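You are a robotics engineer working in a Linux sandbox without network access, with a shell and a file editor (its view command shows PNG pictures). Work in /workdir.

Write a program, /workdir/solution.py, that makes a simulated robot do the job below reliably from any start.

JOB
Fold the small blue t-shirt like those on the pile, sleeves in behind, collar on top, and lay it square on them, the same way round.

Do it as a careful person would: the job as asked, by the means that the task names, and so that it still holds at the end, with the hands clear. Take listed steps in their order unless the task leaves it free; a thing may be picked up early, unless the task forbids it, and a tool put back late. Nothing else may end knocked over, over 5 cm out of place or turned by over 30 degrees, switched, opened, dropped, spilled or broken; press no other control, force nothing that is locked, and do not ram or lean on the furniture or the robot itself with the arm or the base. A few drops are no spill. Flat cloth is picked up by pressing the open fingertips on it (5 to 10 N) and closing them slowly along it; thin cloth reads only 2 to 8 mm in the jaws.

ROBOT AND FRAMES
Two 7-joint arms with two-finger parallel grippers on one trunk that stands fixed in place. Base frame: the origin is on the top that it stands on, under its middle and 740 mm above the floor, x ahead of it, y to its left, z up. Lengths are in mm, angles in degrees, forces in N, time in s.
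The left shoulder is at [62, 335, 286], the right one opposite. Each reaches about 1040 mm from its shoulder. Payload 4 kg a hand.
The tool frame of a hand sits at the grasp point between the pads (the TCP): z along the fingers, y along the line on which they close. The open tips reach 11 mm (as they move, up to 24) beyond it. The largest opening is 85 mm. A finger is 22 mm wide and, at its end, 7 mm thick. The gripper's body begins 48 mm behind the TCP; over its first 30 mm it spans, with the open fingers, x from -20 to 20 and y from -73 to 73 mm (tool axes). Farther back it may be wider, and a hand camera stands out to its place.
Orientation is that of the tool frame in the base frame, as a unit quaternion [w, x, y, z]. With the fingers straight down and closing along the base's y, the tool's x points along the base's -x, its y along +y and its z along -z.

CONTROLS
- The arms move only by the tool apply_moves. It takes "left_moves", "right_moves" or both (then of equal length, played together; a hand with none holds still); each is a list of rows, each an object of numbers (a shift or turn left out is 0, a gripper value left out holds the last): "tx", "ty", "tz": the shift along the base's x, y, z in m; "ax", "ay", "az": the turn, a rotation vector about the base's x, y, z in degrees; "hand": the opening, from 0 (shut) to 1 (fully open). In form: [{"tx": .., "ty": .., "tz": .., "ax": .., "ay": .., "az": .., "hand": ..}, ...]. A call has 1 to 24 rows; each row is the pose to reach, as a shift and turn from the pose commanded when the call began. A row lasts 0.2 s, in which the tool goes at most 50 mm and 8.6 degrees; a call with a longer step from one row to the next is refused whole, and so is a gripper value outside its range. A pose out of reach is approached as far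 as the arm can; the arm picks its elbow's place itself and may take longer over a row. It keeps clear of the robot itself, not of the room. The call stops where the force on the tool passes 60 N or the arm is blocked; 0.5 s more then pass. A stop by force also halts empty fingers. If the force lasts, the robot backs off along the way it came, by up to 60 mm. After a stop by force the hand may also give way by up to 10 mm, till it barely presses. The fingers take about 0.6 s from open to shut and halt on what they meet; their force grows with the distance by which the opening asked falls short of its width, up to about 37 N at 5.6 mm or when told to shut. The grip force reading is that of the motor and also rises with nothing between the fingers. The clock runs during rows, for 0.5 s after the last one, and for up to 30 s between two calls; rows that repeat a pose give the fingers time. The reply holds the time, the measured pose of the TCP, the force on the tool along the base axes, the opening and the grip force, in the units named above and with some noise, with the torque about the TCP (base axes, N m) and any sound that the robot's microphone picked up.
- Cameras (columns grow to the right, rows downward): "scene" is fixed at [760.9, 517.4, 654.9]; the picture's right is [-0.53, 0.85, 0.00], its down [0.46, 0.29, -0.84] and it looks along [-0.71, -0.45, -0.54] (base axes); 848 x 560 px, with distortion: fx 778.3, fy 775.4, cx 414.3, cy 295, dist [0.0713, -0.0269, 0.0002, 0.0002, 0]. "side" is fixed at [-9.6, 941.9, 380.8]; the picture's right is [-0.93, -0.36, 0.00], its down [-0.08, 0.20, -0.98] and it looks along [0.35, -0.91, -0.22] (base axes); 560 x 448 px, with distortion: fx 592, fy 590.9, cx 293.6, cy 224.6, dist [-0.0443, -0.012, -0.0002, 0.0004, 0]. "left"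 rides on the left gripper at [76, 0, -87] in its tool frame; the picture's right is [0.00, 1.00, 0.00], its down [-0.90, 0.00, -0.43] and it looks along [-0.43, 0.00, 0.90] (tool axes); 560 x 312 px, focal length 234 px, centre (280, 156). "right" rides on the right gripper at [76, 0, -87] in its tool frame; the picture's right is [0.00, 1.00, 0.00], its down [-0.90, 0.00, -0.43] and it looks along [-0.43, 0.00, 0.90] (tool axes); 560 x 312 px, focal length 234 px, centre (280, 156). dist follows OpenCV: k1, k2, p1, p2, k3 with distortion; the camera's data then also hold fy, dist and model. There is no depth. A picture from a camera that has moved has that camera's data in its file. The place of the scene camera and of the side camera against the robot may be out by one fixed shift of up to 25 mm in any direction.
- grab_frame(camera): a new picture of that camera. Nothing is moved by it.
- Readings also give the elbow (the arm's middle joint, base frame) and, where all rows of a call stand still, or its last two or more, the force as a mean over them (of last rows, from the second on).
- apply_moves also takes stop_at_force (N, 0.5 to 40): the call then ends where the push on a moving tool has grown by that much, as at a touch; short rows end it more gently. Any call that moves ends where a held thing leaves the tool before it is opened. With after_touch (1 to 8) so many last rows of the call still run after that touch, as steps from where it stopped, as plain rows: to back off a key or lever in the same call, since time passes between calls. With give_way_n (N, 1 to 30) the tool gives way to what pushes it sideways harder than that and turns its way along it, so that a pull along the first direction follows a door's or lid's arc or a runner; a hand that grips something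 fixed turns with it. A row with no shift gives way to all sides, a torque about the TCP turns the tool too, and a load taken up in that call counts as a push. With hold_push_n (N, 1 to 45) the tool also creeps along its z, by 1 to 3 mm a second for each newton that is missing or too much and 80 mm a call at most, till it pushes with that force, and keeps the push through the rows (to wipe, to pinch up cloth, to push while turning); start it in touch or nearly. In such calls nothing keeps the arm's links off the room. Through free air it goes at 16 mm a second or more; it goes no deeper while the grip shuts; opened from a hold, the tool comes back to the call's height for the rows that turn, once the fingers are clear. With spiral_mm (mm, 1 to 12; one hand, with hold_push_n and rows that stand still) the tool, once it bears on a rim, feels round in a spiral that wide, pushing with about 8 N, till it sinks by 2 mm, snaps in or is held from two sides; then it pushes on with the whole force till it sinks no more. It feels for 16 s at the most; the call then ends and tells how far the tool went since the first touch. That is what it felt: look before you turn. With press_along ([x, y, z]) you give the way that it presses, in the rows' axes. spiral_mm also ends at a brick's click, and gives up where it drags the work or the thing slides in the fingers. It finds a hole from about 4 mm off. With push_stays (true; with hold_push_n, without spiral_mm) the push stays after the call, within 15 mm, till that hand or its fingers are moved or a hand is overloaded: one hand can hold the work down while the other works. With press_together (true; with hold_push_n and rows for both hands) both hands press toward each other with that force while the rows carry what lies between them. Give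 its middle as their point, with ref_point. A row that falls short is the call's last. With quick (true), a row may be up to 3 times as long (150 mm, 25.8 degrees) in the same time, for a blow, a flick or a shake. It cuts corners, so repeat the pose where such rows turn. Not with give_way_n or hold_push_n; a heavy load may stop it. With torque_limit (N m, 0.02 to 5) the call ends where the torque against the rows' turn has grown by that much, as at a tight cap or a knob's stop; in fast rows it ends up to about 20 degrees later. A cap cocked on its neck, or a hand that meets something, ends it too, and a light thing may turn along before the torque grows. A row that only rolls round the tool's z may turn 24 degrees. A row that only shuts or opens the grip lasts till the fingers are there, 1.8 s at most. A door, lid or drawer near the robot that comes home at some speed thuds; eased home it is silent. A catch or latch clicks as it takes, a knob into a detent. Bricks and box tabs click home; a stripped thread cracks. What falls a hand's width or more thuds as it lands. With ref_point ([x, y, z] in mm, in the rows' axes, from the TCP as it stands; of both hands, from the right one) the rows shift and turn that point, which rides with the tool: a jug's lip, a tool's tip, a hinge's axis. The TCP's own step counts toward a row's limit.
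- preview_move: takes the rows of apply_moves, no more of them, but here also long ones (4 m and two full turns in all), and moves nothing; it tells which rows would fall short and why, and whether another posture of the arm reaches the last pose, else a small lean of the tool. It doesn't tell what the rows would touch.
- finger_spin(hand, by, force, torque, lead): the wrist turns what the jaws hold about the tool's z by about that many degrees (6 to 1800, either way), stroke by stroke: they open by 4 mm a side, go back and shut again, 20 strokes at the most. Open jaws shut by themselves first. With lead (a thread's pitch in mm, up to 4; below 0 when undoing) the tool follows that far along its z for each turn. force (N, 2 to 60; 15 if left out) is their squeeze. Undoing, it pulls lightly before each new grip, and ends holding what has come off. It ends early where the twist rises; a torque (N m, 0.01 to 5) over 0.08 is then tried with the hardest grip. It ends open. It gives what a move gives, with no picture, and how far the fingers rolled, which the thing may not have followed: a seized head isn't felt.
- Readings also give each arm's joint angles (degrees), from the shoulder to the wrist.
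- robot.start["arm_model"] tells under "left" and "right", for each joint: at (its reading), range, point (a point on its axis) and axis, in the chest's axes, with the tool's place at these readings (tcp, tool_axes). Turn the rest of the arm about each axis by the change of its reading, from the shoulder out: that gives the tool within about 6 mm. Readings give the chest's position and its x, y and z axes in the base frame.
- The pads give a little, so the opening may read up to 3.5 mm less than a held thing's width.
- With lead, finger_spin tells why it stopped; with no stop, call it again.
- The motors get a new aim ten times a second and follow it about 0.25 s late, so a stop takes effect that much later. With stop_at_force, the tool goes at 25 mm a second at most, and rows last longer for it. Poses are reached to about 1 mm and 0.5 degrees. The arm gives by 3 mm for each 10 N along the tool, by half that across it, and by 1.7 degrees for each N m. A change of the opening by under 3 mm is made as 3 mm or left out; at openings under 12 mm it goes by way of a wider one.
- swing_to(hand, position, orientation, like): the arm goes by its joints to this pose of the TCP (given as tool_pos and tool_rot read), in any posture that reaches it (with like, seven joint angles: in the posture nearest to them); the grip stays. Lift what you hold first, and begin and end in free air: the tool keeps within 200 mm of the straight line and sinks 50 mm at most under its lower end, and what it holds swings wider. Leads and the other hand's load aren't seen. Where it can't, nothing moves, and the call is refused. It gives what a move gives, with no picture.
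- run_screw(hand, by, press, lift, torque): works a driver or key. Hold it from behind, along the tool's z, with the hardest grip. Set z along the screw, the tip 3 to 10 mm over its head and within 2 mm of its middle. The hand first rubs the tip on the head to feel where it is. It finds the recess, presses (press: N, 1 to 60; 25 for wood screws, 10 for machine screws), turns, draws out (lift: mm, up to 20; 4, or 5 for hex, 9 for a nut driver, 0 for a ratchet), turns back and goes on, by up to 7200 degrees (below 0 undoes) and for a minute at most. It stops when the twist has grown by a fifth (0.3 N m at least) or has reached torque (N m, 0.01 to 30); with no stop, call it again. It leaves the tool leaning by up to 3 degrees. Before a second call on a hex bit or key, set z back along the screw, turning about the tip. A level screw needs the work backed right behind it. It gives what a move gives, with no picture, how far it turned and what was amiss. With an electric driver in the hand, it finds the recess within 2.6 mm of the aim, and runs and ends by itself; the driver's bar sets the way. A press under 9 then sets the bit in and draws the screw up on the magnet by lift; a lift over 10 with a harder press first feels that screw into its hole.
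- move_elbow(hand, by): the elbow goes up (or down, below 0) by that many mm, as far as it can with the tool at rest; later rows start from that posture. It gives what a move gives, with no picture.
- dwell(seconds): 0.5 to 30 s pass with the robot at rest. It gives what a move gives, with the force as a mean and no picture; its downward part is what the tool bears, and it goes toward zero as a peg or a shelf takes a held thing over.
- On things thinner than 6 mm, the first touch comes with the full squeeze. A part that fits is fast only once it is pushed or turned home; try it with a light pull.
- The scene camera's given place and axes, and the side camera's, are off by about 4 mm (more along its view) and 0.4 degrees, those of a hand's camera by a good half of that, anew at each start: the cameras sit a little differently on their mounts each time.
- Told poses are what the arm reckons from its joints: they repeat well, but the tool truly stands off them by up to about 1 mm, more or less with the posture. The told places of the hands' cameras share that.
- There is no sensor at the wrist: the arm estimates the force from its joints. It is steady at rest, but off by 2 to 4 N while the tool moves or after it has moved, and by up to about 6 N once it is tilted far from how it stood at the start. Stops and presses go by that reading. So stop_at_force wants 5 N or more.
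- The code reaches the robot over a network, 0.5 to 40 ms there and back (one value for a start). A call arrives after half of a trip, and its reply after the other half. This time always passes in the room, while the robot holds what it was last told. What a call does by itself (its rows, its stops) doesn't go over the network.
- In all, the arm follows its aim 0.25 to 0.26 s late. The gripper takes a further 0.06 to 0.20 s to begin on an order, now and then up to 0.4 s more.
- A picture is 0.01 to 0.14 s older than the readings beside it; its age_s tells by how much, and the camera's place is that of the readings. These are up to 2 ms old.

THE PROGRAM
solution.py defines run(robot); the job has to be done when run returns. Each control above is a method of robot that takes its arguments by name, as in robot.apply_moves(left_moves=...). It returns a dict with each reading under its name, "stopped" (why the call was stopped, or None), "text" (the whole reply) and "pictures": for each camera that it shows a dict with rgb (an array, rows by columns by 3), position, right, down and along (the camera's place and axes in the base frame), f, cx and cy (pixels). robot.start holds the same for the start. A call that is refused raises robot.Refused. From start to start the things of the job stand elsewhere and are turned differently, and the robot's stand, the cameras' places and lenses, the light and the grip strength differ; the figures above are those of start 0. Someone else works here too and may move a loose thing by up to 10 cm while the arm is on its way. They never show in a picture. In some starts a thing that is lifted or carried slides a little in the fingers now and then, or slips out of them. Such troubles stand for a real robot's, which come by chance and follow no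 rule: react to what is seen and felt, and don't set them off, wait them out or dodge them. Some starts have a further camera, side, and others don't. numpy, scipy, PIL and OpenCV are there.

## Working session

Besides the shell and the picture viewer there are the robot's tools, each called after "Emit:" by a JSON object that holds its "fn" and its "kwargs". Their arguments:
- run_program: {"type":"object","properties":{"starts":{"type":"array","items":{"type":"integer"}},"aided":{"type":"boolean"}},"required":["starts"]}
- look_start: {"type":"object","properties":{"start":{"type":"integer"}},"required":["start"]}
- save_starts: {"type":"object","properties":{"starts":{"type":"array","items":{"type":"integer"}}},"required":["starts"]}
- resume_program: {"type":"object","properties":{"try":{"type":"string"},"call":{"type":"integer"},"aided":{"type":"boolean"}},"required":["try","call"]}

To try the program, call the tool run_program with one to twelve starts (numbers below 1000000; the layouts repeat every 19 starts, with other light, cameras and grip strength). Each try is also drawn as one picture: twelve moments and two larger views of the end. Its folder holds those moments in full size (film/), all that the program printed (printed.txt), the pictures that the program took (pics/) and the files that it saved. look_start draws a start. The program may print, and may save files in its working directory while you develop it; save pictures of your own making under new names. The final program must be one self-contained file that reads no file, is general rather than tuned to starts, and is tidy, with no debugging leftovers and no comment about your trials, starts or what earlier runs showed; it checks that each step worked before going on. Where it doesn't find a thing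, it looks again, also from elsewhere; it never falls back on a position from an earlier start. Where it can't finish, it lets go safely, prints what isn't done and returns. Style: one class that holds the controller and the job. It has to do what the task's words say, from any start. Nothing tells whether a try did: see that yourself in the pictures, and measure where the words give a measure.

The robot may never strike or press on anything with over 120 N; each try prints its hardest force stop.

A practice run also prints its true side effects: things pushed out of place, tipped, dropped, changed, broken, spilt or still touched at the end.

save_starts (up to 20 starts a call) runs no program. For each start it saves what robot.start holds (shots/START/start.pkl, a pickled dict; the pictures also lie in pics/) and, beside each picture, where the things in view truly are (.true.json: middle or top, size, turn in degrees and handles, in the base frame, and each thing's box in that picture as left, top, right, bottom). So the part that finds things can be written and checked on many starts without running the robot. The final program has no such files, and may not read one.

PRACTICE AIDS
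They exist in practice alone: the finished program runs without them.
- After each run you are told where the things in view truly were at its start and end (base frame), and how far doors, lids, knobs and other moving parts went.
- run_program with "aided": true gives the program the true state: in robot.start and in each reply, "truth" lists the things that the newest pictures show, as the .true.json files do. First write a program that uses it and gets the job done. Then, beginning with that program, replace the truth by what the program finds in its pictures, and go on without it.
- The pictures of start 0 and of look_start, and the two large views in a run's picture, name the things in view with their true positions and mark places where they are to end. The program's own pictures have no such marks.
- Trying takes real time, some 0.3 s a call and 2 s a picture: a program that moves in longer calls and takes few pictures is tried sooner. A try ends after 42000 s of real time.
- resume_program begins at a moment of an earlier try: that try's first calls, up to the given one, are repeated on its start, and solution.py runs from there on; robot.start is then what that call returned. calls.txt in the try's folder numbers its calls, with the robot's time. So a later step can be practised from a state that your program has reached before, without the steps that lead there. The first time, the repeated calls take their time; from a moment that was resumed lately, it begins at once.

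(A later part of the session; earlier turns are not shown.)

```bash
cd /workdir/dev; cat src/3_see.py src/4_carry.py
```

```text
    # ------------------------------------------------------------------ seeing

    def picture(self, k):
        """A picture of a hand's camera, with its blueness, its redness and the part not hidden by the fingers.

        The camera's colour cast is taken from the table, in the wide views with the hand open.
        """
        reply = self.robot.grab_frame(camera=HANDS[k]); self.truth = reply.get('truth'); picture = dict(reply['pictures'][HANDS[k]])  # dev
        #> picture = dict(self.robot.grab_frame(camera=HANDS[k])['pictures'][HANDS[k]])
        colours = cv2.GaussianBlur(picture['rgb'].astype(np.float32), (0, 0), .8) + 1
        rows, columns = np.indices(colours.shape[:2])
        picture.update(free=np.float32(rows < 165), hue=colours / colours.mean(2, keepdims=True),
                       shade=np.log(picture['rgb'].astype(np.float32).sum(2) + 10))
        if self.pair[k, 6] > 80:
            aside = abs(columns - picture['cx'])
            picture['free'] = np.float32((rows < 190) | (aside < 77) & (rows < 298) | (rows < 165 + .4 * aside) & (aside > 130))
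            table = (self.sample(picture, 'free', self.grid, 0) > .99) & (self.grid[..., 0] < FAR_X)
            self.casts[k] = np.median(self.sample(picture, 'hue', self.grid, 0)[table], 0)
        red, green, blue = cv2.split(colours / self.casts[k])
        picture.update(blue=(blue - red) / (blue + red + 30), red=(red - green) / (red + green + 30))
        return picture

    @staticmethod
    def sample(picture, layer, places, height):
        """A layer of a picture at places (rows by columns by x, y) of a level plane."""
        rays = np.concatenate([places, np.full_like(places[..., :1], height)], -1) - picture['position']
        scale = picture['f'] / np.maximum(rays @ picture['along'], 1)
        columns = picture['cx'] - .5 + rays @ picture['right'] * scale
        rows = picture['cy'] - .5 + rays @ picture['down'] * scale
        return cv2.remap(picture[layer], columns.astype(np.float32), rows.astype(np.float32), cv2.INTER_LINEAR)

    def mosaic(self, pictures, layer, places, height):
        """A layer at places, each from the nearest camera that sees it. Not a number where none does."""
        values, nearest = np.full(places.shape[:2], np.nan), np.full(places.shape[:2], np.inf)
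        for picture in pictures:
            distance = norm(places - picture['position'][:2]) / picture['position'][2]
            use = (self.sample(picture, 'free', places, height) > .99) & (distance < nearest)
            values[use], nearest[use] = self.sample(picture, layer, places, height)[use], distance[use]
        return values

    def patch(self, values, sure, edge):
        """The largest patch on the table whose values pass sure, out to where they fall below edge."""
        core = ndimage.binary_opening(values > sure, iterations=2)
        labels, count = ndimage.label(ndimage.binary_dilation(core, iterations=4) & (values > edge))
        sizes = ndimage.sum(self.grid[..., 0] < FAR_X + 20, labels, np.arange(1, count + 1))
        if count == 0 or sizes.max() * MAP_STEP ** 2 < 5000:
            return np.zeros(MAP_SHAPE, bool)
        return labels == np.argmax(sizes) + 1

    def map_cloth(self, pictures, height):
        """Maps the shirt, how deep each place lies inside it, and its motif. Tells whether all of it is seen."""
        blue = self.mosaic(pictures, 'blue', self.grid, height)
        self.pictures = pictures
        self.cloth = ndimage.binary_fill_holes(self.patch(blue, .24, .18))
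        inside, outside = (ndimage.distance_transform_edt(mask) for mask in (self.cloth, ~self.cloth))
        self.depth = MAP_STEP * ndimage.gaussian_filter(np.where(self.cloth, inside - .5, .5 - outside), .7)
        self.motif = (self.depth > 6) & (blue < .075)
        return self.cloth.any() and np.isnan(blue[ndimage.binary_dilation(self.cloth, iterations=2)]).sum() < 25

    def look(self, height=5.):
        """Maps the shirt from above, with more views as long as part of it is hidden."""
        pictures = []
        for shift in ([0, 0, 0, 0, 0], [-40, 20, 90, -15, -22], [80, 230, 100, 0, -12], [40, 330, 130, 20, -22]):
            x, y, z, turn, lean = shift
            self.travel(VIEW + [[x, side * y, z, side * turn, lean, 0, 0] for side in SIDES])
            pictures += [self.picture(k) for k in (0, 1)]
            if self.map_cloth(pictures, height):
                break
        self.snap(height)  # dev
        if not self.cloth.any():
            raise RuntimeError('the blue shirt is not to be seen')

    def snap(self, height=5.):  # dev
        self.shots += 1; log('LOOK', self.shots, 'area', int(self.cloth.sum() * 4), 'motif', int(self.motif.sum() * 4), 'clock', self.reading['clock'])  # dev
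        log('   truth', [str(t)[:330] for t in self.truth or [] if 'blue' in str(t)])  # dev
        G = np.stack(np.indices((400, 1000)), -1) * 1.5 + [-130, -750]  # dev
        ps = [dict(p, **{str(c): p['rgb'][..., c].astype(np.float32) for c in range(3)}) for p in self.pictures]  # dev
        self.image = np.nan_to_num(np.stack([self.mosaic(ps, str(c), G, height) for c in (2, 1, 0)], -1)).astype(np.uint8); self.mark([])  # dev
    def mark(self, points, colour=(0, 0, 255), text='', line=False):  # dev
        P = ((np.reshape(points, (-1, 2)) - [-130, -750]) / 1.5)[:, ::-1].round().astype(np.int32)  # dev
        if line: cv2.polylines(self.image, [P], True, colour, 1)  # dev
        for p in P[:0 if line else None]: cv2.circle(self.image, tuple(map(int, p)), 4, colour, -1)  # dev
        if text: cv2.putText(self.image, text, (400, 50), 0, 1, colour, 2)  # dev
        cv2.imwrite(f'look{self.shots:02d}.jpg', self.image)  # dev
    @staticmethod
    def at(layer, places):
        """A map's values at places."""
        index = np.round((np.asarray(places) - MAP_ORIGIN) / MAP_STEP).astype(int)
        return layer[tuple(np.moveaxis(np.clip(index, 0, np.subtract(MAP_SHAPE, 1)), -1, 0))]

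    @staticmethod
    def outline(mask):
        """Points 2 mm apart round a patch, counter-clockwise."""
        contours = cv2.findContours(mask.astype(np.uint8), cv2.RETR_EXTERNAL, cv2.CHAIN_APPROX_NONE)[0]
        points = max(contours, key=len)[:, 0, ::-1] * MAP_STEP + MAP_ORIGIN
        points = ndimage.gaussian_filter1d(points, 1.2, axis=0, mode='wrap')
        run = np.r_[0, np.cumsum(norm(np.diff(points, axis=0)))]
        return np.stack([np.interp(np.arange(0, run[-1], 2), run, axis) for axis in points.T], 1)

    @staticmethod
    def sharpness(line):
        """How sharply an outline turns at each point: 1 at a square corner, below 0 in a notch."""
        return wrap(heading(np.roll(line, -12, 0) - line) - heading(line - np.roll(line, 12, 0))) / 90

    def off_pile(self, places):
        """How far places lie outside the pile's outline."""
        return (abs(within(places, self.pile)) - [self.width / 2, self.length / 2]).max(-1)

    def workable(self, places):
        """Tells for each place whether the bare table bears a pinch there."""
        return (places[..., 0] >= NEAR_X) & (places[..., 0] <= FAR_X) & (self.off_pile(places) > 40)

    def inset(self, point, depth):
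        """The nearest workable place that lies so deep inside the shirt."""
        places = self.grid[self.depth >= depth]
        places = places[self.workable(places)]
        if not len(places):
            raise RuntimeError('the shirt lies out of reach')
        return places[np.argmin(norm(places - point))]

    def span(self, start, end, depth):
        """The first and the last place on a line that lie so deep inside the shirt."""
        line = np.linspace(start, end, int(norm(end - start)))
        inside = line[self.at(self.depth, line) >= depth]
        if not len(inside):
            raise RuntimeError('the shirt is not where it was seen')
        return inside[[0, -1]]

    def still_there(self, k, height):
        """Tells whether the shirt lies under a hovering hand as the map has it."""
        places = self.pair[k, :2] + np.stack(np.indices((61, 61)), -1) * 2. - 60
        blue = self.mosaic([self.picture(k)], 'blue', places, height)
        depth = self.at(self.depth, places)
        wrong = (blue > .25) & (depth < -12) | (blue < .12) & (depth > 12) & ~self.at(self.motif, places)
        log('   hover wrong', int(wrong.sum()))  # dev
        return wrong.sum() < 250

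    @staticmethod
    def edge(shape, use=None):
        """Points round a polygon, as far as use(across, along) picks them."""
        points = np.concatenate([np.linspace(a, b, int(norm(b - a) / 8) + 2)[1:-1] for a, b in zip(shape, np.roll(shape, -1, 0))])
        return points if use is None else points[use(*points.T)]

    def misfit(self, points, frame):
        """How deep points given in a frame lie inside the shirt."""
        index = (placed(points, frame) - MAP_ORIGIN) / MAP_STEP
        return ndimage.map_coordinates(self.depth, index.T, order=1, mode='nearest')

    def fit(self, points, frame, scales=(20, 3)):
        """The frame nearby that lays the points on the shirt's outline."""
        def misfit(change):
            return self.misfit(points, frame + change / [1, 1, 3])

        for scale in scales:
            frame = frame + least_squares(misfit, np.zeros(3), loss='cauchy', f_scale=scale).x / [1, 1, 3]
        return frame

    def locate(self, shape, angle, use=None):
        """The frame of a shirt of that shape, which points roughly along a heading and may lie anywhere."""
        frame = np.r_[self.grid[self.cloth].mean(0), angle]
        frame[:2] = placed(-(shape.min(0) + shape.max(0)) / 2, frame)
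        return self.fit(self.edge(shape, use), frame)

    # ------------------------------------------------------------------ pinching, carrying, letting go

    @staticmethod
    def touching(poses, height):
        """The poses, set so high that the lowest edge of the fingertips is at that height."""
        poses = np.array(poses)
        half = poses[..., 6] / 2
        along, across = (abs(np.sin(np.radians((poses[..., 4:6] * unit(poses[..., 3] + turn)).sum(-1)))) for turn in (0, 90))
        poses[..., 2] = height + 11 * along + (half + 6) * across - 57 + np.sqrt(57 ** 2 - (half - 6.2) ** 2)
        return poses

    def pinches(self, grip, camera, opening, height):
        """Poses that pinch at a grip with both fingertips level, and their costs."""
        place, _, turns = grip
        turn, lean = (a.ravel() for a in np.meshgrid(np.unique(np.r_[np.linspace(*turns, 5), 0]), np.arange(-30, 37, 3.)))
        toward = unit(camera + turn)
        poses = np.c_[place + toward * np.clip(lean / 2, -5, 5)[:, None], 0 * turn, camera + turn,
                      toward * lean[:, None], 0 * turn + opening]
        return self.touching(poses, height), (turn / 25) ** 2 + (lean / 10) ** 2

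    def plan(self, hands, grasp, cameras, route, twist):
        """The pairs that carry the grips along a route from a grasp, and the worst cost among them."""
        route = np.concatenate([grasp[None, hands, :3], route])
        turns = np.linspace(0, twist or 0, len(route))
        if len(hands) == 2:
            turns = np.unwrap(heading(route[:, 0] - route[:, 1]), period=360)
        pair, path, worst = grasp, [], 0
        for points, turn in zip(route[1:], turns[1:] - turns[0]):
            pair = pair.copy()
            out = heading(points - SHOULDERS[hands])
            wish = np.clip(cameras + turn, out - 150, out + 150)
            fade = np.exp(-norm(points - pair[hands, :3]) / 120)[:, None]
            pair[hands] = np.c_[points, wish, pair[hands, 4:6] * fade, 0 * wish]
            cost, pair = self.leaned(pair)
            if twist is not None:
                cost += (((wish - cameras - turn) / 15) ** 2).sum()
            pair[hands, 2] = self.touching(pair[hands], points[:, 2])[:, 2]
            path.append(pair)
            worst = max(worst, cost)
            if worst > UNUSABLE:
                break
        return worst, path

    def plans(self, grips, routes, opening, height, twist):
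        """All usable ways to take the grips along one of the routes, the best first."""
        found = []
        for hands in map(list, itertools.permutations((0, 1), len(grips))):
            ways = []
            for k, (place, inward, _) in zip(hands, grips):
                out = heading(place - SHOULDERS[k, :2])
                ways.append([c for c in wrap(inward) + np.arange(-450, 451, 180) if abs(c - out) < 200])
            for cameras in itertools.product(*ways):
                options = [(PARK[k][None], np.zeros(1)) for k in (0, 1)]
                for k, grip, camera in zip(hands, grips, cameras):
                    options[k] = self.pinches(grip, camera, opening, height)
                cost, grasp = self.choose(options)
                for extra, route in routes if cost < UNUSABLE else ():
                    worst, path = self.plan(hands, grasp, np.array(cameras), np.array(route, float), twist)
                    if worst < UNUSABLE:
                        found.append((cost + worst + extra, hands, grasp, path))
        return sorted(found, key=lambda plan: self.chance.normal(plan[0], 2 * self.misses))

    @staticmethod
    def changed(pair, hands, shift=(0, 0), up=0., opening=None):
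        pair = pair.copy()
        pair[hands, :2] += shift
        pair[hands, 2] += up
        if opening is not None:
            pair[hands, 6] = opening
        return pair

    def holding(self, least=.7):
        return [k for k in (0, 1) if self.pair[k, 6] < 19 and least < self.read(k, 'width') < 25]

    def carry(self, grips, routes, stroke=36., opening=36., height=0., stride=60., twist=0., least=.7):
        """Pinches the shirt at one or two grips, takes them along the best route, and strokes the pinched cloth flat.

        A grip is a place, the heading into the cloth, and the range by which the jaws may be turned from it. A route
        is an extra cost and a list of the fingertips' places. twist is the turn of a single hand on the way, or None
        where it does not matter, and least is the thickness that a good pinch has. Returns None where no plan is in
        reach, else whether the carry ran to its end.
        """
        if self.carries >= MOST_CARRIES:
            raise RuntimeError('the shirt does not come to lie smooth')
        refusals = 0
        t = time.time(); found = self.plans(grips, routes, opening, height, twist)  # dev
        log('  carry', [np.round(g[0]).tolist() for g in grips], 'plans', [(round(float(p[0]), 1), p[1]) for p in found[:6]], 'took', time.time() - t)  # dev
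        for _, hands, grasp, path in found:  # dev
        #> for _, hands, grasp, path in self.plans(grips, routes, opening, height, twist):
            hover = self.leaned(self.changed(grasp, hands, up=115))[1]
            inward = np.array([grip[1] for grip in grips])
            inward += wrap(2 * (grasp[hands, 3] + 90 - inward)) / 2
            onward = -stroke * unit(inward + path[-1][hands, 3] - grasp[hands, 3])
            opened = self.changed(path[-1], hands, 11 / stroke * onward, opening=22)
            stroked = self.leaned(self.changed(path[-1], hands, onward, opening=22))[1]
            leave = [opened, stroked, self.changed(stroked, hands, up=35, opening=40)]
            ahead = np.clip(170 - stroked[hands, 0].min(), 0, 100) * (abs(stroked[hands, 1]).min() > 250)
            leave.append(self.leaned(self.changed(stroked, hands, (ahead, 0), up=125, opening=40))[1])
            pinch = [self.changed(grasp, hands, up=up) for up in (55, 12, 0)]
            if self.clear(self.way(self.pair, hover) + pinch + path + leave):
                self.travel(hover)
                if self.reachable(pinch[::2] + path):
                    break
                refusals += 1
                if refusals > 8:
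                    return None
        else:
            return None
        self.mark([g[0] for g in grips]); self.mark(path[-1][hands, :2], (0, 255, 0))  # dev
        self.carries += 1
        self.misses += 1
        if not all(self.still_there(k, height + 5) for k in hands):
            return False
        for shift, left in ((.34, .4), (.5, 0)):
            pinch.append(self.changed(grasp, hands, shift * opening * unit(inward), opening=left * opening))
            pinch[-1][hands] = self.touching(pinch[-1][hands], height)
        if not (self.go(pinch, 65) and self.go(path[:1], stride) and self.holding(least) == sorted(hands)):
            return self.let_go()
        if not self.go(path[1:] + path[-1:], stride):
            done = np.argmin([norm(pair[hands, :3] - self.pair[hands, :3]).sum() for pair in path])
            if done < len(path) / 2 or norm(self.pair[hands, :3] - path[-1][hands, :3]).max() > 90:
                self.go(list(itertools.takewhile(lambda pair: abs(pair[hands, 1]).max() > 190, path[done::-1])), stride)
                return self.let_go()
            self.go(path[done:], stride)
        self.released, self.misses = path[-1][hands, :2].mean(0), 0
        if not (self.go(leave, 50) or self.go([self.changed(self.pair, hands, up=up, opening=30) for up in (11, 50)] + leave[-1:], 50)):
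            self.let_go()
        return True

    def let_go(self):
        """After a miss or a slip: lays down what is still held, well on the table, and lifts the open hands."""
        held = self.holding()
        log('  LET GO', held)  # dev
        empty = [k for k in (0, 1) if k not in held]
        self.go([self.changed(self.pair, empty, up=8, opening=40)])
        self.go([self.leaned(self.changed(self.pair, empty, up=np.maximum(0, 130 - self.pair[empty, 2])))[1]])
        if len(held) == 1 and self.pair[held[0], 2] > 100:
            k, goal = held[0], PARK.copy()
            goal[k] = np.r_[self.pair[k, :6], 0]
            self.go(self.way(self.pair, self.leaned(goal)[1]))
            goal[k, 0], goal[k, 3] = 260, -SIDES[k] * 45
            self.go(self.way(self.pair, self.leaned(goal)[1]), 70)
            goal[k, 1:3] = goal[k, 1] - np.sign(goal[k, 1]) * min(goal[k, 2], abs(goal[k, 1]) + 180), 20
            self.go(self.way(self.pair, self.leaned(goal)[1]), 70)
        elif held:
            goal = self.changed(self.pair, held, up=np.minimum(0, 70 - self.pair[held, 2]), opening=0)
            self.go(self.way(self.pair, self.leaned(goal)[1]), 70)
        self.go([self.changed(self.pair, held, up=4, opening=50)])
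        self.go([self.leaned(self.changed(self.pair, held, up=np.maximum(0, 160 - self.pair[held, 2])))[1]])
        return False
```

```bash
cd /workdir/dev; cat src/5_spread.py; cat job_once.py; cat build.py; cat ed.py; cat onp.py pw.py
```

```text
    # ------------------------------------------------------------------ spreading the shirt out

    @staticmethod
    def swept(*keys):
        """The places of two grips along key frames of (x, y, z of their middle, heading of the first, distance)."""
        route = []
        for start, end in zip(np.array(keys[:-1], float), np.array(keys[1:], float)):
            count = int(max(norm((end - start)[:3]) / 118, abs(end - start)[3] / 30)) + 1
            for x, y, z, angle, distance in np.linspace(start, end, count + 1)[1:]:
                route.append([np.r_[[x, y] + sign * unit(angle) * distance / 2, z] for sign in SIDES])
        return route

    def lay_routes(self, places, distance, middle_x, face_down, toward):
        """Routes that lift the shirt by two places and lay it along the table.

        The face that looks the way the hands go comes to lie down. face_down is the heading, as the shirt lies now,
        of the face that should, and toward is the sign of y toward which the hands had better go.
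        """
        middle, angle, hang = np.mean(places, 0), heading(places[0] - places[1]), 400
        routes = []
        for way, end in itertools.product(SIDES, range(-360, 361, 180)):
            if abs(end - angle) > 200:
                continue
            wrong = face_down is not None and way * unit(face_down + end - angle)[1] < 0
            keys = [[*middle, 0, angle, distance], [*middle, 40, angle, distance],
                    [250, np.clip(middle[1], -60, 60), hang * .7, angle, distance]]
            if abs(end - angle) > 30:
                keys += [[255, 0, hang + 10, angle, distance], [255, 0, hang + 15, end, distance]]
            keys += [[middle_x + x, way * y, z, end + 5 * way, distance]
                     for x, y, z in ((38, -265, hang + 15), (38, -265, hang), (4, 120, 30), (0, 170, 6))]
            routes.append((abs(end - angle) / 45 + 40 * wrong + 15 * (way == -toward), self.swept(*keys)))
        return routes

    def draw_out(self, grip, **pinch):
        """Lifts the shirt by one grip and draws it out along the table."""
        middle, far = self.grid[self.cloth].mean(0), min(340, abs(self.pile[1]) - 180)
        over = [max(middle[0], 150), np.clip(middle[1], -170, 170)] if abs(middle[1]) < 330 else [270, middle[1]]
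        routes = []
        for way in SIDES:
            keys = [[*grip[0], 0], [*grip[0], 40 + pinch['height']], [*(grip[0] + middle) / 2, 220], [*over, 480],
                    [260, -way * 190, 520], [260, way * (far - 40), 45], [260, way * far, 10]]
            routes.append((0, np.array(self.swept(*np.pad(keys, ((0, 0), (0, 2)))))[:, :1]))
        return self.carry([grip], routes, stride=80, twist=None, **pinch)

    def lift_by_tip(self, held):
        """Draws the shirt out by the tip that lies farthest from where it was last held, or takes it off the pile."""
        on_pile = np.where(self.off_pile(self.grid) < -45, self.depth, 0) * self.chance.uniform(.5, 1, MAP_SHAPE)
        if on_pile.max() > 20 and (self.cloth & self.workable(self.grid)).sum() < 1500:
            place = self.grid.reshape(-1, 2)[np.argmax(on_pile)]
            return self.draw_out((place, self.pile[2], (-45, 45)), height=self.pile_height + 4, opening=60)
        line = self.outline(self.cloth)
        reach = norm(line - (self.grid[self.cloth].mean(0) if held is None else held))
        tips = np.flatnonzero(reach == ndimage.maximum_filter1d(reach, 31, mode='wrap'))
        order = np.argsort(self.chance.normal(-reach[tips], 40 * self.misses))
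        for i in np.r_[tips[order], np.arange(0, len(line), 30)]:
            inward = heading(line[norm(line - line[i]) < 45].mean(0) - line[i] +
                             3 * unit(heading(line[(i + 5) % len(line)] - line[i - 5]) + 90))
            done = self.draw_out((self.inset(line[i] + 14 * unit(inward), 9), inward, (-30, 30)), height=2 - min(self.misses, 3))
            if done is not None:
                return done
        return None

    def lift_by_two(self, places, middle_x, face_down=None, toward=0):
        """Lifts the shirt by two places, with the cloth taut between them, and lays it out along the table."""
        places, opening = np.array([self.inset(place, 4) for place in places]), 32
        along, distance = heading(places[1] - places[0]), norm(places[1] - places[0]) - opening + 5
        if distance < 135:
            return None
        grips = [(places[0], along, (-28, 28)), (places[1], along + 180, (-28, 28))]
        return self.carry(grips, self.lay_routes(places, distance, middle_x, face_down, toward), 28, opening, -min(self.misses, 2))

    def stitching(self, line):
        """For each point of an outline and each distance inside it: how much darker it is there than to both sides."""
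        inward = unit(heading(np.roll(line, -8, 0) - np.roll(line, 8, 0)) + 90)
        shade = self.mosaic(self.pictures, 'shade', line[:, None] + inward[:, None] * np.arange(6., 26)[:, None], 5)
        shade = ndimage.uniform_filter1d(np.nan_to_num(shade), 15, axis=0, mode='wrap')
        return np.minimum(shade[:, :-8], shade[:, 8:]) - shade[:, 4:-4]

    def find_edges(self, held):
        """Long pieces of the outline that begin at a corner, as (merit, two places, outward heading), the best first.

        A piece counts for more where it is straight, ends at a second corner or shows the hem's stitching.
        """
        line = self.outline(self.cloth)
        sharp, stitching, found = self.sharpness(line), self.stitching(line), []
        corners = np.flatnonzero((sharp > .45) & (sharp == ndimage.maximum_filter1d(sharp, 21, mode='wrap')))
        for corner, way in itertools.product(corners, SIDES):
            index = (corner + way * np.arange(190)) % len(line)
            edge, options = line[index] - line[corner], []
            for n in np.flatnonzero(abs(norm(edge) - 265) < 60):
                along, inward = unit(heading(edge[n]) + np.array([0, 90 * way]))
                aside, second = edge[:n] @ inward, min(sharp[index[n]], 1)
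                dent = (np.minimum(np.maximum.accumulate(-aside), np.maximum.accumulate(-aside[::-1])[::-1]) + aside).max()
                merit = min(sharp[corner], 1) + .6 * second + aside.min() / 70 - dent / (60 if second > .6 else 15)
                if second > .45 and np.median(stitching[index[10:n - 10]], axis=0).max() > .03:
                    merit += .6 + second
                else:
                    merit -= abs(norm(edge[n]) - 310) / 130
                if held is not None:
                    merit += .15 * (norm(line[corner] - held) < 80) - 2 * (norm(line[corner] + edge[n] / 2 - held) < 80)
                options.append((merit, [line[corner] + 12 * along, line[index[n]] - 14 * along], heading(-inward)))
            if options:
                merit, places, outward = max(options, key=lambda option: option[0])
                found.append((merit, [self.inset(place, 8) for place in places], outward))
        return sorted(found, key=lambda option: self.chance.normal(-option[0], .2 * self.misses))

    def find_end(self, collar, held):
        """The frame in which the shirt's hem or its collar end best matches the outline, and how well (1 at best).

        The end that was last held counts for less: a lip may be turned under there.
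        """
        edge = self.edge(BODY, lambda u, v: (v > 392) | (abs(v - 170) < 40) if collar else v < 150)
        inside = np.array(list(itertools.product(range(-135, 136, 15), np.arange(20, 250, 15) + 130 * collar)))
        tolerance = np.where(abs(edge[:, 0]) < HALF_WIDTH, 5 if collar else 8, 14)

        def match(frame):
            score = np.exp(-(self.misfit(edge, frame) / tolerance) ** 2).mean() - 2 * np.mean(self.misfit(inside, frame) < 0)
            if self.motif.sum() > 50:
                score -= .3 * np.clip(norm(within(self.grid[self.motif].mean(0), frame) - [0, MOTIF]) / 40 - .7, -.3, 1)
            return score - .3 * (held is not None and norm(placed([0, 400 * collar], frame) - held) < 100)

        line, frames = self.outline(self.cloth), []
        for i in range(0, len(line), 3):
            ahead = np.roll(line, -i, 0)[:200]
            end = ahead[np.argmin(abs(norm(ahead - line[i]) - 300))]
            frame = np.r_[(line[i] + end) / 2, heading(end - line[i]) + 90]
            frames.append(np.r_[placed([0, 394], frame), frame[2] + 180] if collar else frame)
        frame = max((self.fit(edge, frame, [5]) for frame in sorted(frames, key=match)[-8:]), key=match)
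        return match(frame), frame

    def lift_by_end(self, collar, frame):
        """Lifts the shirt by both shoulders or both corners of the hem, and lays it out face up, collar to the left."""
        line = within(self.outline(self.cloth), frame)
        if collar:
            places = [line[np.argmin(norm((line - [side * 140, 398]) * [2, 1]))] - [0, 6] for side in SIDES]
        else:
            places = [line[np.argmin(norm(line - [side * 230, -75]))] + [-side * 11, 3] for side in SIDES]
        return self.lift_by_two(placed(places, frame), 220, frame[2] + 180 * (self.face_up() != collar), 1 if collar else -1)

    def face_up(self):
        return self.motif.sum() * MAP_STEP ** 2 > 500

    def lifts(self, held, history, areas):
        """The ways to go on spreading the shirt, the most promising first, as (name, method, arguments).

        Both hands are used for as long as the areas that the shirt has covered keep growing.
        """
        stalled = np.argmax(np.array(areas[::-1]) + 1500 * np.arange(len(areas)))
        hopeful = stalled < np.interp(areas[-1], [70000, 85000, 115000, 125000], [0, 2, 3, 7])
        if self.misses < 4 and (hopeful or history[-1:] == ['tip']):
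            ends = [(*self.find_end(collar, held), collar) for collar in (False, True)]
            log('  ends', *[x for e in ends for x in e[:2]])  # dev
            (hem_match, hem, _), (top_match, top, _) = ends
            if min(hem_match, top_match) > .55 and abs(wrap(hem[2] - top[2])) < 15:
                whole_hem = within(hem[:2], top)[1] < 12 or history[-1:] == ['shoulders']
                order = [0, 1] if self.face_up() and whole_hem and history[-2:] != ['hem'] * 2 else [1, 0]
            else:
                order = np.argsort([-hem_match, -top_match - .1])
            edges = self.find_edges(held)
            for match, frame, collar in (ends[i] for i in order):
                if match > (.6 if edges and edges[0][0] > 1.9 else .45):
                    yield 'shoulders' if collar else 'hem', self.lift_by_end, (collar, frame)
            for merit, places, outward in edges:
                log('  edge', merit, *places)  # dev
                if merit > .3 - .25 * (hopeful or history[-2:] == ['tip'] * 2):
                    face_down = outward + 180 * (not self.face_up()) if areas[-1] > 90000 else None
                    yield 'edge', self.lift_by_two, (places, 230, face_down)
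        yield 'tip', self.lift_by_tip, (held,)

    def spread(self):
        """Works on the shirt till it lies flat and face up along the table. Returns its frame.

        The hands take it to the pile best with its collar to the left, so it is turned round where it can be.
        """
        held, history, areas, turns_left = None, [], [], 2
        while True:
            self.look()
            if self.face_up():
                frame = self.lying_as(BODY, 90 * np.sign(self.grid[self.motif].mean(0)[1] - self.grid[self.cloth].mean(0)[1]))
                if frame is not None and abs(abs(frame[2]) - 90) < 14 and (abs(placed([0, 220], frame) - [230, 0]) < [50, 100]).all():
                    if frame[2] > 0 or not turns_left:
                        return frame
                    turns_left -= 1
            areas = areas * (history[-1:] != ['tip']) + [self.cloth.sum() * MAP_STEP ** 2]
            for name, lift, arguments in self.lifts(held, history, areas):
                done = lift(*arguments)
                if done is not None:
                    self.mark([], text=name); log('OP', name, done)  # dev
                    held = self.released if done else None
                    history.append(name)
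                    break
            else:
                raise RuntimeError('no part of the shirt is in reach')

def run(robot):
    f = ShirtFolder(robot); carry, square = f.carry, f.square_up; left = [22]
    def capped(*a, **k):
        if left[0] <= 0: f.carries = MOST_CARRIES
        n = f.carries; r = carry(*a, **k); left[0] -= f.carries - n
        return r
    def once():
        left[0] = 2; return square()
    f.carry, f.square_up = capped, once
    fast = int(robot.start['pictures']['left']['rgb'].sum()) % 2; log('RESULT fast', fast)
    hem = f.tuck_hem
    def tuck(frame):
        if fast: f.carry = lambda *a: capped(*a[:5], 90)
        try: return hem(frame)
        finally: f.carry = capped
    f.tuck_hem = tuck
    f.work()
"""build.py [final] [job file]: joins dev/src into solution.py"""
import sys,glob,re
final='final' in sys.argv
files=sorted(glob.glob('/workdir/dev/src/[0-9]_*.py'))
text=''.join(open(f).read() for f in files)
for a in sys.argv[1:]:
    if a.endswith('.py'): text+=open(a).read()
out=[]
for l in text.split('\n'):
    if final:
        if l.rstrip().endswith('# dev'): continue
        l=l.replace('#> ','')
    elif '#> ' in l: continue
    out.append(l)
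open('/workdir/solution.py','w').write('\n'.join(out)); compile('\n'.join(out),'solution.py','exec'); print(len(out),'lines')
def sub(name,*pairs):
    import glob
    p=glob.glob(f'/workdir/dev/src/{name}*')[0]; s=open(p).read()
    for a,b in zip(pairs[::2],pairs[1::2]):
        assert s.count(a)==1,(s.count(a),a); s=s.replace(a,b)
    open(p,'w').write(s)
def func(name,fn,new):
    """replace method fn (with its decorator) by new text"""
    import glob,re
    p=glob.glob(f'/workdir/dev/src/{name}*')[0]; s=open(p).read()
    m=re.search(r'(    @staticmethod\n)?    def '+fn+r'\(.*?(?=^    (?:def |@|# ---)|^def |\Z)',s,re.S|re.M); assert m,fn
    open(p,'w').write(s[:m.start()]+(new.strip('\n')+'\n\n' if new else '')+s[m.end():])
import sys,glob,re
for d in sorted(glob.glob(f'/workdir/runs/{sys.argv[1]}_*'),key=lambda d:int(d.split('start')[-1])):
    top=''; print('==',d.split('start')[-1])
    for l in open(d+'/log.txt'):
        l=l.rstrip().replace(', ',',')
        if 'top_z' in l: top=re.search(r"'top_z': (\d+)",l)[1]
        if l.startswith('ONPILE'): print('  ',l[7:],'top',top)
        if l.startswith(('OP push','RESULT','BACK')): print(l)
"""pw.py runs: pinch widths, leans, forces per fold op"""
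import glob,sys,re
for d in sorted(sum([glob.glob(f'/workdir/runs/{r}_*') for r in sys.argv[1:]],[])):
    rows=[]
    for l in open(d+'/log.txt'):
        m=re.match(r'      ([lr]) (\[.*?\]) err (\[.*?\]) F (\[.*?\]) w (\S+)',l)
        if m and eval(m[2])[6]==0: p=eval(m[2]); rows.append((m[1],p,eval(m[4])[2],float(m[5])))
        if l.startswith('OP') or l.startswith('ONPILE'):
            if ('fold' in l or 'ONP' in l) and len(rows)>=2: print(d[-11:].strip('/s'),l[:40].strip(),'|',' ; '.join(f"{h} x{r[0][1][0]} cam{r[0][1][3]} lean{r[0][1][4:6]} F{r[0][2]} w {r[0][3]} {r[min(1,len(r)-1)][3]} {r[-1][3]}" for h in 'lr' for r in [[x for x in rows if x[0]==h]] if r))
            rows=[]
```

```bash
cd /workdir/dev; python3 pw.py 030 033 | grep "fold 3" | cut -c1-200; echo; python3 onp.py 030 | cut -c1-150; cat fl.py; python3 fl.py 030 | cut -c1-220
```

```text
030_start19 OP fold 3 True | l x359 cam2 lean[-12, 0] F11 w 8.8 8.4 6.8 ; r x230 cam-6 lean[12, -1] F18 w 12.8 8.8 6.0
030_start21 OP fold 3 True | l x204 cam13 lean[9, 2] F12 w 8.5 7.5 6.1 ; r x338 cam9 lean[-12, -2] F10 w 9.2 8.5 7.1
030_start24 OP fold 3 True | l x217 cam4 lean[12, 1] F10 w 7.9 7.3 5.9 ; r x351 cam-4 lean[-12, 1] F12 w 6.8 6.4 6.4
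030_start25 OP fold 3 True | l x356 cam3 lean[-12, -1] F9 w 6.9 6.9 5.5 ; r x225 cam-1 lean[9, 0] F15 w 8.1 7.6 5.5
030_start27 OP fold 3 False | l x338 cam-7 lean[-12, 1] F4 w 6.4 6.4 6.4 ; r x202 cam-3 lean[9, 0] F8 w 6.0 3.6 3.6
030_start27 OP fold 3 True | l x343 cam-7 lean[-12, 1] F7 w 7.2 7.2 6.8 ; r x206 cam-3 lean[9, 0] F11 w 6.8 6.0 4.4
030_start29 OP fold 3 False | l x357 cam9 lean[-12, -2] F8 w 8.4 3.6 3.6 ; r x221 cam13 lean[9, 2] F10 w 6.4 6.0 6.0
030_start29 OP fold 3 True | l x351 cam9 lean[-12, -2] F10 w 7.2 6.8 6.4 ; r x217 cam13 lean[9, 2] F15 w 8.0 7.6 6.8
030_start31 OP fold 3 True | l x350 cam5 lean[-12, -1] F10 w 6.0 5.5 5.3 ; r x218 cam-3 lean[9, -1] F16 w 8.1 7.1 4.4
030_start32 OP fold 3 True | l x371 cam-8 lean[-12, 2] F7 w 8.0 8.0 7.1 ; r x237 cam-8 lean[9, -1] F15 w 10.9 9.5 6.5
030_start34 OP fold 3 False | l x346 cam-3 lean[-15, 1] F8 w 7.8 6.5 6.5 ; r x213 cam1 lean[6, 0] F11 w 4.7 3.1 3.1
030_start34 OP fold 3 True | l x349 cam-9 lean[-12, 2] F12 w 9.9 8.4 7.8 ; r x214 cam-5 lean[9, -1] F14 w 7.1 5.9 4.3
030_start35 OP fold 3 True | l x333 cam15 lean[-15, -4] F9 w 7.9 7.6 6.9 ; r x196 cam19 lean[3, 1] F15 w 7.9 6.9 5.0
030_start36 OP fold 3 True | l x355 cam-5 lean[-12, 1] F8 w 6.4 6.4 6.4 ; r x221 cam-1 lean[9, 0] F8 w 6.4 6.0 4.4
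030_start37 OP fold 3 False | l x365 cam-2 lean[-12, 0] F6 w 5.6 4.7 4.7 ; r x230 cam2 lean[9, 0] F9 w 3.7 3.7 3.7
030_start37 OP fold 3 True | l x373 cam-9 lean[-12, 2] F10 w 6.5 6.5 5.9 ; r x233 cam3 lean[9, 0] F10 w 4.3 4.3 4.0
033_start53 OP fold 3 True | l x363 cam-2 lean[-12, 0] F9 w 5.2 3.5 3.5 ; r x233 cam-10 lean[9, -1] F9 w 3.5 3.5 3.2
033_start57 OP fold 3 True | l x353 cam-4 lean[-12, 1] F13 w 10.0 10.0 8.8 ; r x218 cam0 lean[9, 0] F16 w 5.2 4.4 2.8
033_start58 OP fold 3 True | l x339 cam-1 lean[-15, 0] F5 w 6.5 6.0 4.7 ; r x207 cam3 lean[6, 0] F10 w 4.4 3.9 3.6
033_start60 OP fold 3 True | l x363 cam-2 lean[-12, 0] F9 w 8.4 7.2 6.4 ; r x226 cam2 lean[9, 0] F18 w 6.7 6.1 4.9
033_start61 OP fold 3 True | l x365 cam-1 lean[-12, 0] F6 w 4.0 3.6 3.6 ; r x226 cam3 lean[6, 0] F10 w 6.0 4.8 3.6
033_start62 OP fold 3 True | l x217 cam1 lean[9, 0] F14 w 4.4 4.4 3.7 ; r x353 cam-3 lean[-12, 1] F10 w 7.5 7.1 6.1
033_start64 OP fold 3 True | l x350 cam12 lean[-12, -2] F5 w 8.2 7.4 7.0 ; r x212 cam16 lean[3, 1] F17 w 8.2 6.6 4.3
033_start66 OP fold 3 True | l x358 cam1 lean[-12, 0] F4 w 5.2 4.0 3.6 ; r x217 cam5 lean[6, 1] F17 w 8.0 7.2 6.0
033_start67 OP fold 3 True | l x362 cam0 lean[-12, 0] F13 w 6.5 5.9 4.9 ; r x229 cam-4 lean[9, -1] F12 w 10.5 6.8 3.5
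033_start71 OP fold 3 True | l x194 cam14 lean[9, 2] F12 w 7.6 6.7 5.3 ; r x329 cam10 lean[-12, -2] F8 w 9.5 8.4 6.7
033_start74 OP fold 3 True | l x354 cam-6 lean[-12, 1] F0 w 6.8 6.8 4.7 ; r x219 cam-2 lean[9, 0] F10 w 6.5 6.1 4.0

== 19
   [-4,1] -1.66 size [13,-8] [-7,-2,0,0,0,0,-2,-2,-4,-6,-6,-9,-6,-6,-7,-3,-2,0,2,5,6,9,8,4,1,2,-3,-8,-2,-4,-6,-10,-10,-1,-3,-4,2,3,5,5,3,1,0,-1,-3,-3,
== 21
   [2,2] 0.27 size [11,5] [-3,4,5,4,2,0,-1,-1,-2,-3,0,-7,-9,-8,-7,-6,-5,-4,-1,2,3,4,5,6,3,-2,-1,3,-1,-1,-1,-2,-1,5,2,1,7,5,2,-1,-4,-6,-8,-11,-3,-3,-3,
BACK [50,-529] [37,-524]
== 24
   [6,-1] 3.38 size [30,-3] [-2,-2,-3,-4,-4,-4,-4,-3,-2,0,-2,-15,-15,-2,13,24,17,6,-4,-2,-3,1,6,5,-7,-10,-8,-1,-6,-7,-6,-7,-6,4,3,0,1,4,3,1,-1,-3,-5,-
== 25
   [-3,-3] -2.76 size [17,-11] [-17,-7,-4,-2,-3,-3,-3,-4,-6,-8,-11,-16,-8,-3,-3,-7,-3,-1,2,5,7,7,4,0,-7,-9,-6,-3,-12,-15,-13,-11,-10,-4,-8,-9,1,10,9,5
== 27
   [4,3] -3.72 size [4,-10] [-2,-2,-3,-3,-2,-3,-5,-4,-5,-7,-8,-11,-6,-1,-2,-3,-2,-2,-1,1,2,3,3,2,-5,-10,-9,-7,-6,-6,-2,-2,-2,-2,-8,-10,-6,0,2,1,0,-2,-
== 29
   [-3,-4] -1.49 size [31,-5] [-5,-4,-4,-4,-4,-2,-1,0,0,-2,-5,-7,-10,-1,7,4,2,3,5,7,11,12,13,8,1,-6,-7,-6,-3,-5,-3,-3,-2,-1,-5,-5,3,11,13,13,11,7,2,0,
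== 31
   [-2,-2] 1.62 size [9,-8] [-8,-6,-5,-6,-3,-4,-3,-2,-3,-3,-5,-9,-7,-4,-1,-4,-3,-2,1,4,3,2,1,2,-2,-5,-8,-20,-19,-14,-7,-3,0,-8,-6,-3,5,6,5,4,1,0,-3,-4
== 32
   [-5,2] -0.88 size [0,-6] [-13,-3,-2,-2,-2,-2,-2,-2,-4,-4,-4,-6,-7,-5,-6,-8,-7,-6,-6,-2,0,0,-1,-5,-4,-5,-3,-2,-12,-12,-9,-7,-4,1,-4,-2,-4,1,0,-1,-2,
== 34
   [1,2] -0.89 size [23,4] [-13,-6,-5,-2,1,3,5,5,4,2,2,-1,-1,-3,-3,-3,-2,0,2,3,4,5,5,5,2,4,2,-1,-4,-2,-2,-1,-1,1,-1,-3,10,18,16,14,10,7,4,1,-2,-5,-4,-
== 35
   [3,5] -1.92 size [23,-11] [-9,-8,-9,-9,-10,-12,-10,-5,-4,0,-3,-10,-6,7,11,0,-2,0,2,4,5,9,11,2,-7,-9,-7,-7,-9,-10,-10,-10,-9,-6,-10,-8,5,11,10,5,2,0
== 36
   [-6,0] 0.59 size [-12,-22] [-13,-12,-12,-11,-8,-8,-7,-7,-8,-7,-9,-12,-9,-9,-11,-9,-9,-10,-8,-7,-6,-6,-5,-11,-21,-18,-15,-15,-7,-10,-21,-24,-16,-16,
== 37
   [-1,9] 1.41 size [-5,5] [1,1,0,-2,-1,0,1,1,0,1,3,-4,-11,-8,-6,-7,-6,-4,-3,-2,-2,-1,-3,-8,-10,-6,-5,5,6,7,7,3,2,0,-3,-7,-5,-3,-2,-4,-5,-6,-6,-8,-8,-
"""fl.py run: true hem corners, sleeve ends and neck in the fitted frame after each fold step"""
import sys,glob,re,numpy as np
sys.path.insert(0,'/workdir'); from solution import within
for d in sorted(glob.glob(f'/workdir/runs/{sys.argv[1]}_*'),key=lambda d:int(d.split('start')[-1])):
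    op=None
    for l in open(d+'/log.txt'):
        if l.startswith('OP'): op=l.split()[1:]
        if 'truth' in l and 'own_corners' in l:
            own=np.array(eval(re.search(r"'own_corners': (\[\[.*?\]\])",l)[1])); cor=np.array(eval(re.search(r"'corners': (\[\[.*?\]\])",l)[1]))
        if l.startswith('  lying') and op and op[0]=='fold':
            fr=np.array(eval(re.search(r"\[.*?\]",l)[0]),float); o=np.c_[within(own[:,:2],fr),own[:,2]].round().astype(int)
            print(d.split('start')[-1],'F'+op[1],'hem',sorted(o[:2].tolist()),'sleeves',o[2:].tolist(),'corners',sorted(within(cor[:,:2],fr).round().astype(int).tolist(),key=lambda p:(p[1]>250,p[0]))); op=None
19 F0 hem [[-142, 6, 2], [27, 6, 2]] sleeves [[-65, 341, 2], [-209, 292, 14]] corners [[-150, 2], [80, 8], [-186, 349], [67, 422]]
19 F1 hem [[-20, 0, 5], [31, 7, 2]] sleeves [[-23, 345, 11], [-83, 315, 1]] corners [[-86, 7], [77, 8], [-77, 430], [68, 418]]
19 F2 hem [[-41, 242, 2], [60, 235, 4]] sleeves [[-24, 351, 10], [-88, 327, 1]] corners [[-87, 136], [75, 145], [-67, 442], [78, 417]]
21 F0 hem [[-147, 8, 17], [12, -4, 2]] sleeves [[-53, 314, 1], [-144, 333, 1]] corners [[-150, 7], [80, -2], [-172, 374], [80, 425]]
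21 F1 hem [[-17, 7, 2], [26, 3, 2]] sleeves [[34, 308, 16], [-10, 352, 8]] corners [[-96, 11], [79, 3], [-88, 424], [79, 421]]
21 F2 hem [[-26, 236, 11], [41, 247, 4]] sleeves [[35, 305, 17], [-11, 352, 7]] corners [[-93, 135], [77, 145], [-84, 429], [80, 418]]
24 F0 hem [[-150, 7, 13], [10, 0, 1]] sleeves [[-58, 322, 1], [-216, 337, 1]] corners [[-147, 5], [78, -1], [-226, 333], [81, 427]]
24 F1 hem [[-4, 2, 2], [21, 3, 2]] sleeves [[38, 308, 25], [-2, 331, 3]] corners [[-88, 5], [77, 1], [-73, 427], [74, 424]]
24 F2 hem [[-19, 266, 8], [136, 221, 2]] sleeves [[38, 311, 24], [-3, 335, 2]] corners [[-82, 146], [97, 139], [-74, 432], [73, 427]]
25 F0 hem [[-138, 5, 7], [19, 3, 2]] sleeves [[-62, 338, 1], [-230, 347, 9]] corners [[-148, 4], [79, 5], [-230, 347], [84, 428]]
25 F1 hem [[-13, 11, 2], [32, 2, 2]] sleeves [[49, 316, 16], [15, 356, 8]] corners [[-92, 7], [76, 5], [-83, 427], [81, 422]]
25 F2 hem [[-70, 270, 2], [99, 234, 12]] sleeves [[48, 332, 17], [17, 372, 7]] corners [[-97, 157], [74, 151], [-77, 450], [85, 434]]
25 F0 hem [[-146, 9, 10], [8, -2, 3]] sleeves [[-66, 307, 6], [-211, 339, 3]] corners [[-158, 8], [86, 3], [-198, 359], [72, 439]]
25 F1 hem [[-24, 3, 2], [17, 2, 2]] sleeves [[59, 318, 22], [41, 347, 9]] corners [[-87, 5], [83, 3], [-87, 420], [81, 426]]
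25 F2 hem [[-81, 250, 9], [49, 258, 11]] sleeves [[55, 317, 22], [38, 346, 9]] corners [[-95, 145], [69, 140], [-87, 422], [80, 423]]
27 F0 hem [[-147, 12, 11], [-7, 16, 2]] sleeves [[-31, 341, 1], [-134, 370, 16]] corners [[-153, 13], [83, 0], [-182, 367], [82, 426]]
27 F1 hem [[-21, 14, 2], [-7, 23, 2]] sleeves [[23, 314, 28], [4, 348, 13]] corners [[-90, 6], [67, -4], [-83, 417], [83, 419]]
27 F2 hem [[-30, 214, 2], [29, 239, 2]] sleeves [[22, 313, 28], [1, 348, 13]] corners [[-97, 144], [79, 135], [-80, 424], [84, 417]]
27 F3 hem [[-31, 224, 2], [33, 237, 2]] sleeves [[26, 307, 28], [3, 340, 13]] corners [[-98, 161], [72, 143], [-75, 421], [88, 407]]
29 F0 hem [[-156, 14, 2], [10, 3, 2]] sleeves [[7, 302, 1], [-200, 307, 7]] corners [[-156, 14], [77, 0], [-135, 395], [83, 424]]
29 F1 hem [[-17, 10, 4], [24, 3, 2]] sleeves [[25, 300, 1], [-10, 344, 1]] corners [[-94, 9], [79, 6], [-88, 412], [68, 424]]
29 F2 hem [[-84, 254, 2], [85, 258, 3]] sleeves [[23, 300, 1], [-10, 347, 1]] corners [[-100, 134], [66, 139], [-85, 418], [76, 420]]
29 F3 hem [[-88, 251, 2], [84, 253, 3]] sleeves [[23, 292, 1], [-9, 338, 1]] corners [[-102, 143], [68, 145], [-89, 409], [73, 411]]
31 F0 hem [[-151, 10, 4], [4, -1, 2]] sleeves [[-64, 334, 1], [-196, 348, 4]] corners [[-160, 13], [84, 2], [-193, 357], [81, 440]]
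31 F1 hem [[-36, 6, 2], [20, 3, 2]] sleeves [[36, 337, 8], [22, 350, 14]] corners [[-92, 10], [85, 5], [-87, 418], [87, 426]]
31 F2 hem [[-53, 246, 8], [64, 259, 2]] sleeves [[39, 339, 7], [27, 352, 14]] corners [[-88, 143], [85, 145], [-78, 425], [93, 425]]
32 F0 hem [[-143, 9, 5], [5, -1, 11]] sleeves [[-62, 308, 2], [-206, 332, 12]] corners [[-153, 10], [85, 5], [-181, 372], [71, 440]]
32 F1 hem [[-40, 6, 2], [12, 1, 7]] sleeves [[62, 303, 20], [33, 332, 12]] corners [[-97, 11], [79, 2], [-75, 426], [82, 424]]
32 F2 hem [[-51, 245, 6], [31, 259, 1]] sleeves [[57, 305, 22], [28, 334, 12]] corners [[-93, 140], [77, 141], [-76, 431], [80, 425]]
34 F0 hem [[-152, 10, 11], [0, 5, 2]] sleeves [[-89, 341, 1], [-191, 316, 1]] corners [[-157, 9], [80, 7], [-157, 387], [79, 430]]
34 F1 hem [[-17, 10, 2], [32, 7, 2]] sleeves [[1, 350, 13], [-31, 333, 2]] corners [[-83, 8], [92, 7], [-76, 424], [92, 420]]
34 F2 hem [[-48, 258, 4], [99, 222, 2]] sleeves [[8, 365, 13], [-25, 349, 1]] corners [[-66, 143], [108, 151], [-78, 436], [98, 434]]
34 F0 hem [[-140, 6, 2], [9, 9, 2]] sleeves [[-39, 347, 1], [-221, 337, 1]] corners [[-149, 7], [81, 11], [-221, 337], [72, 437]]
34 F1 hem [[-28, 0, 11], [11, 14, 2]] sleeves [[38, 322, 28], [20, 345, 12]] corners [[-78, 2], [79, 8], [-91, 410], [77, 424]]
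34 F2 hem [[-52, 251, 1], [37, 229, 13]] sleeves [[39, 324, 29], [22, 345, 11]] corners [[-92, 147], [68, 143], [-83, 420], [84, 422]]
34 F3 hem [[-48, 251, 2], [53, 233, 12]] sleeves [[43, 324, 28], [25, 344, 11]] corners [[-80, 146], [87, 162], [-83, 416], [85, 422]]
35 F0 hem [[-148, 11, 11], [18, 2, 9]] sleeves [[-60, 328, 2], [-197, 343, 4]] corners [[-154, 11], [85, 4], [-208, 338], [76, 440]]
35 F1 hem [[-32, 3, 2], [35, 4, 8]] sleeves [[15, 313, 19], [29, 344, 5]] corners [[-93, 5], [82, 3], [-92, 410], [70, 429]]
35 F2 hem [[-64, 254, 5], [76, 261, 9]] sleeves [[19, 312, 19], [35, 341, 5]] corners [[-98, 141], [78, 139], [-80, 419], [67, 438]]
36 F0 hem [[-142, 12, 2], [-15, 23, 2]] sleeves [[-50, 323, 1], [-210, 317, 1]] corners [[-173, 23], [82, -1], [-193, 347], [79, 424]]
36 F1 hem [[-22, 8, 2], [-14, 29, 2]] sleeves [[-46, 314, 1], [-13, 336, 9]] corners [[-84, 2], [73, 2], [-66, 431], [65, 428]]
36 F2 hem [[-33, 232, 2], [14, 253, 2]] sleeves [[-45, 325, 1], [-8, 345, 9]] corners [[-87, 129], [81, 146], [-74, 423], [79, 429]]
37 F0 hem [[-159, 3, 3], [2, 12, 2]] sleeves [[-86, 325, 1], [-197, 321, 2]] corners [[-159, 3], [80, -5], [-169, 370], [79, 433]]
37 F1 hem [[-12, 9, 2], [2, 24, 2]] sleeves [[-67, 325, 3], [14, 345, 8]] corners [[-90, 7], [65, -3], [-79, 417], [82, 416]]
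37 F2 hem [[-17, 219, 2], [43, 231, 2]] sleeves [[-67, 328, 2], [13, 348, 8]] corners [[-81, 118], [77, 140], [-79, 422], [81, 417]]
37 F3 hem [[-20, 227, 2], [41, 232, 2]] sleeves [[-69, 325, 1], [11, 345, 7]] corners [[-89, 136], [77, 149], [-80, 416], [80, 414]]
```

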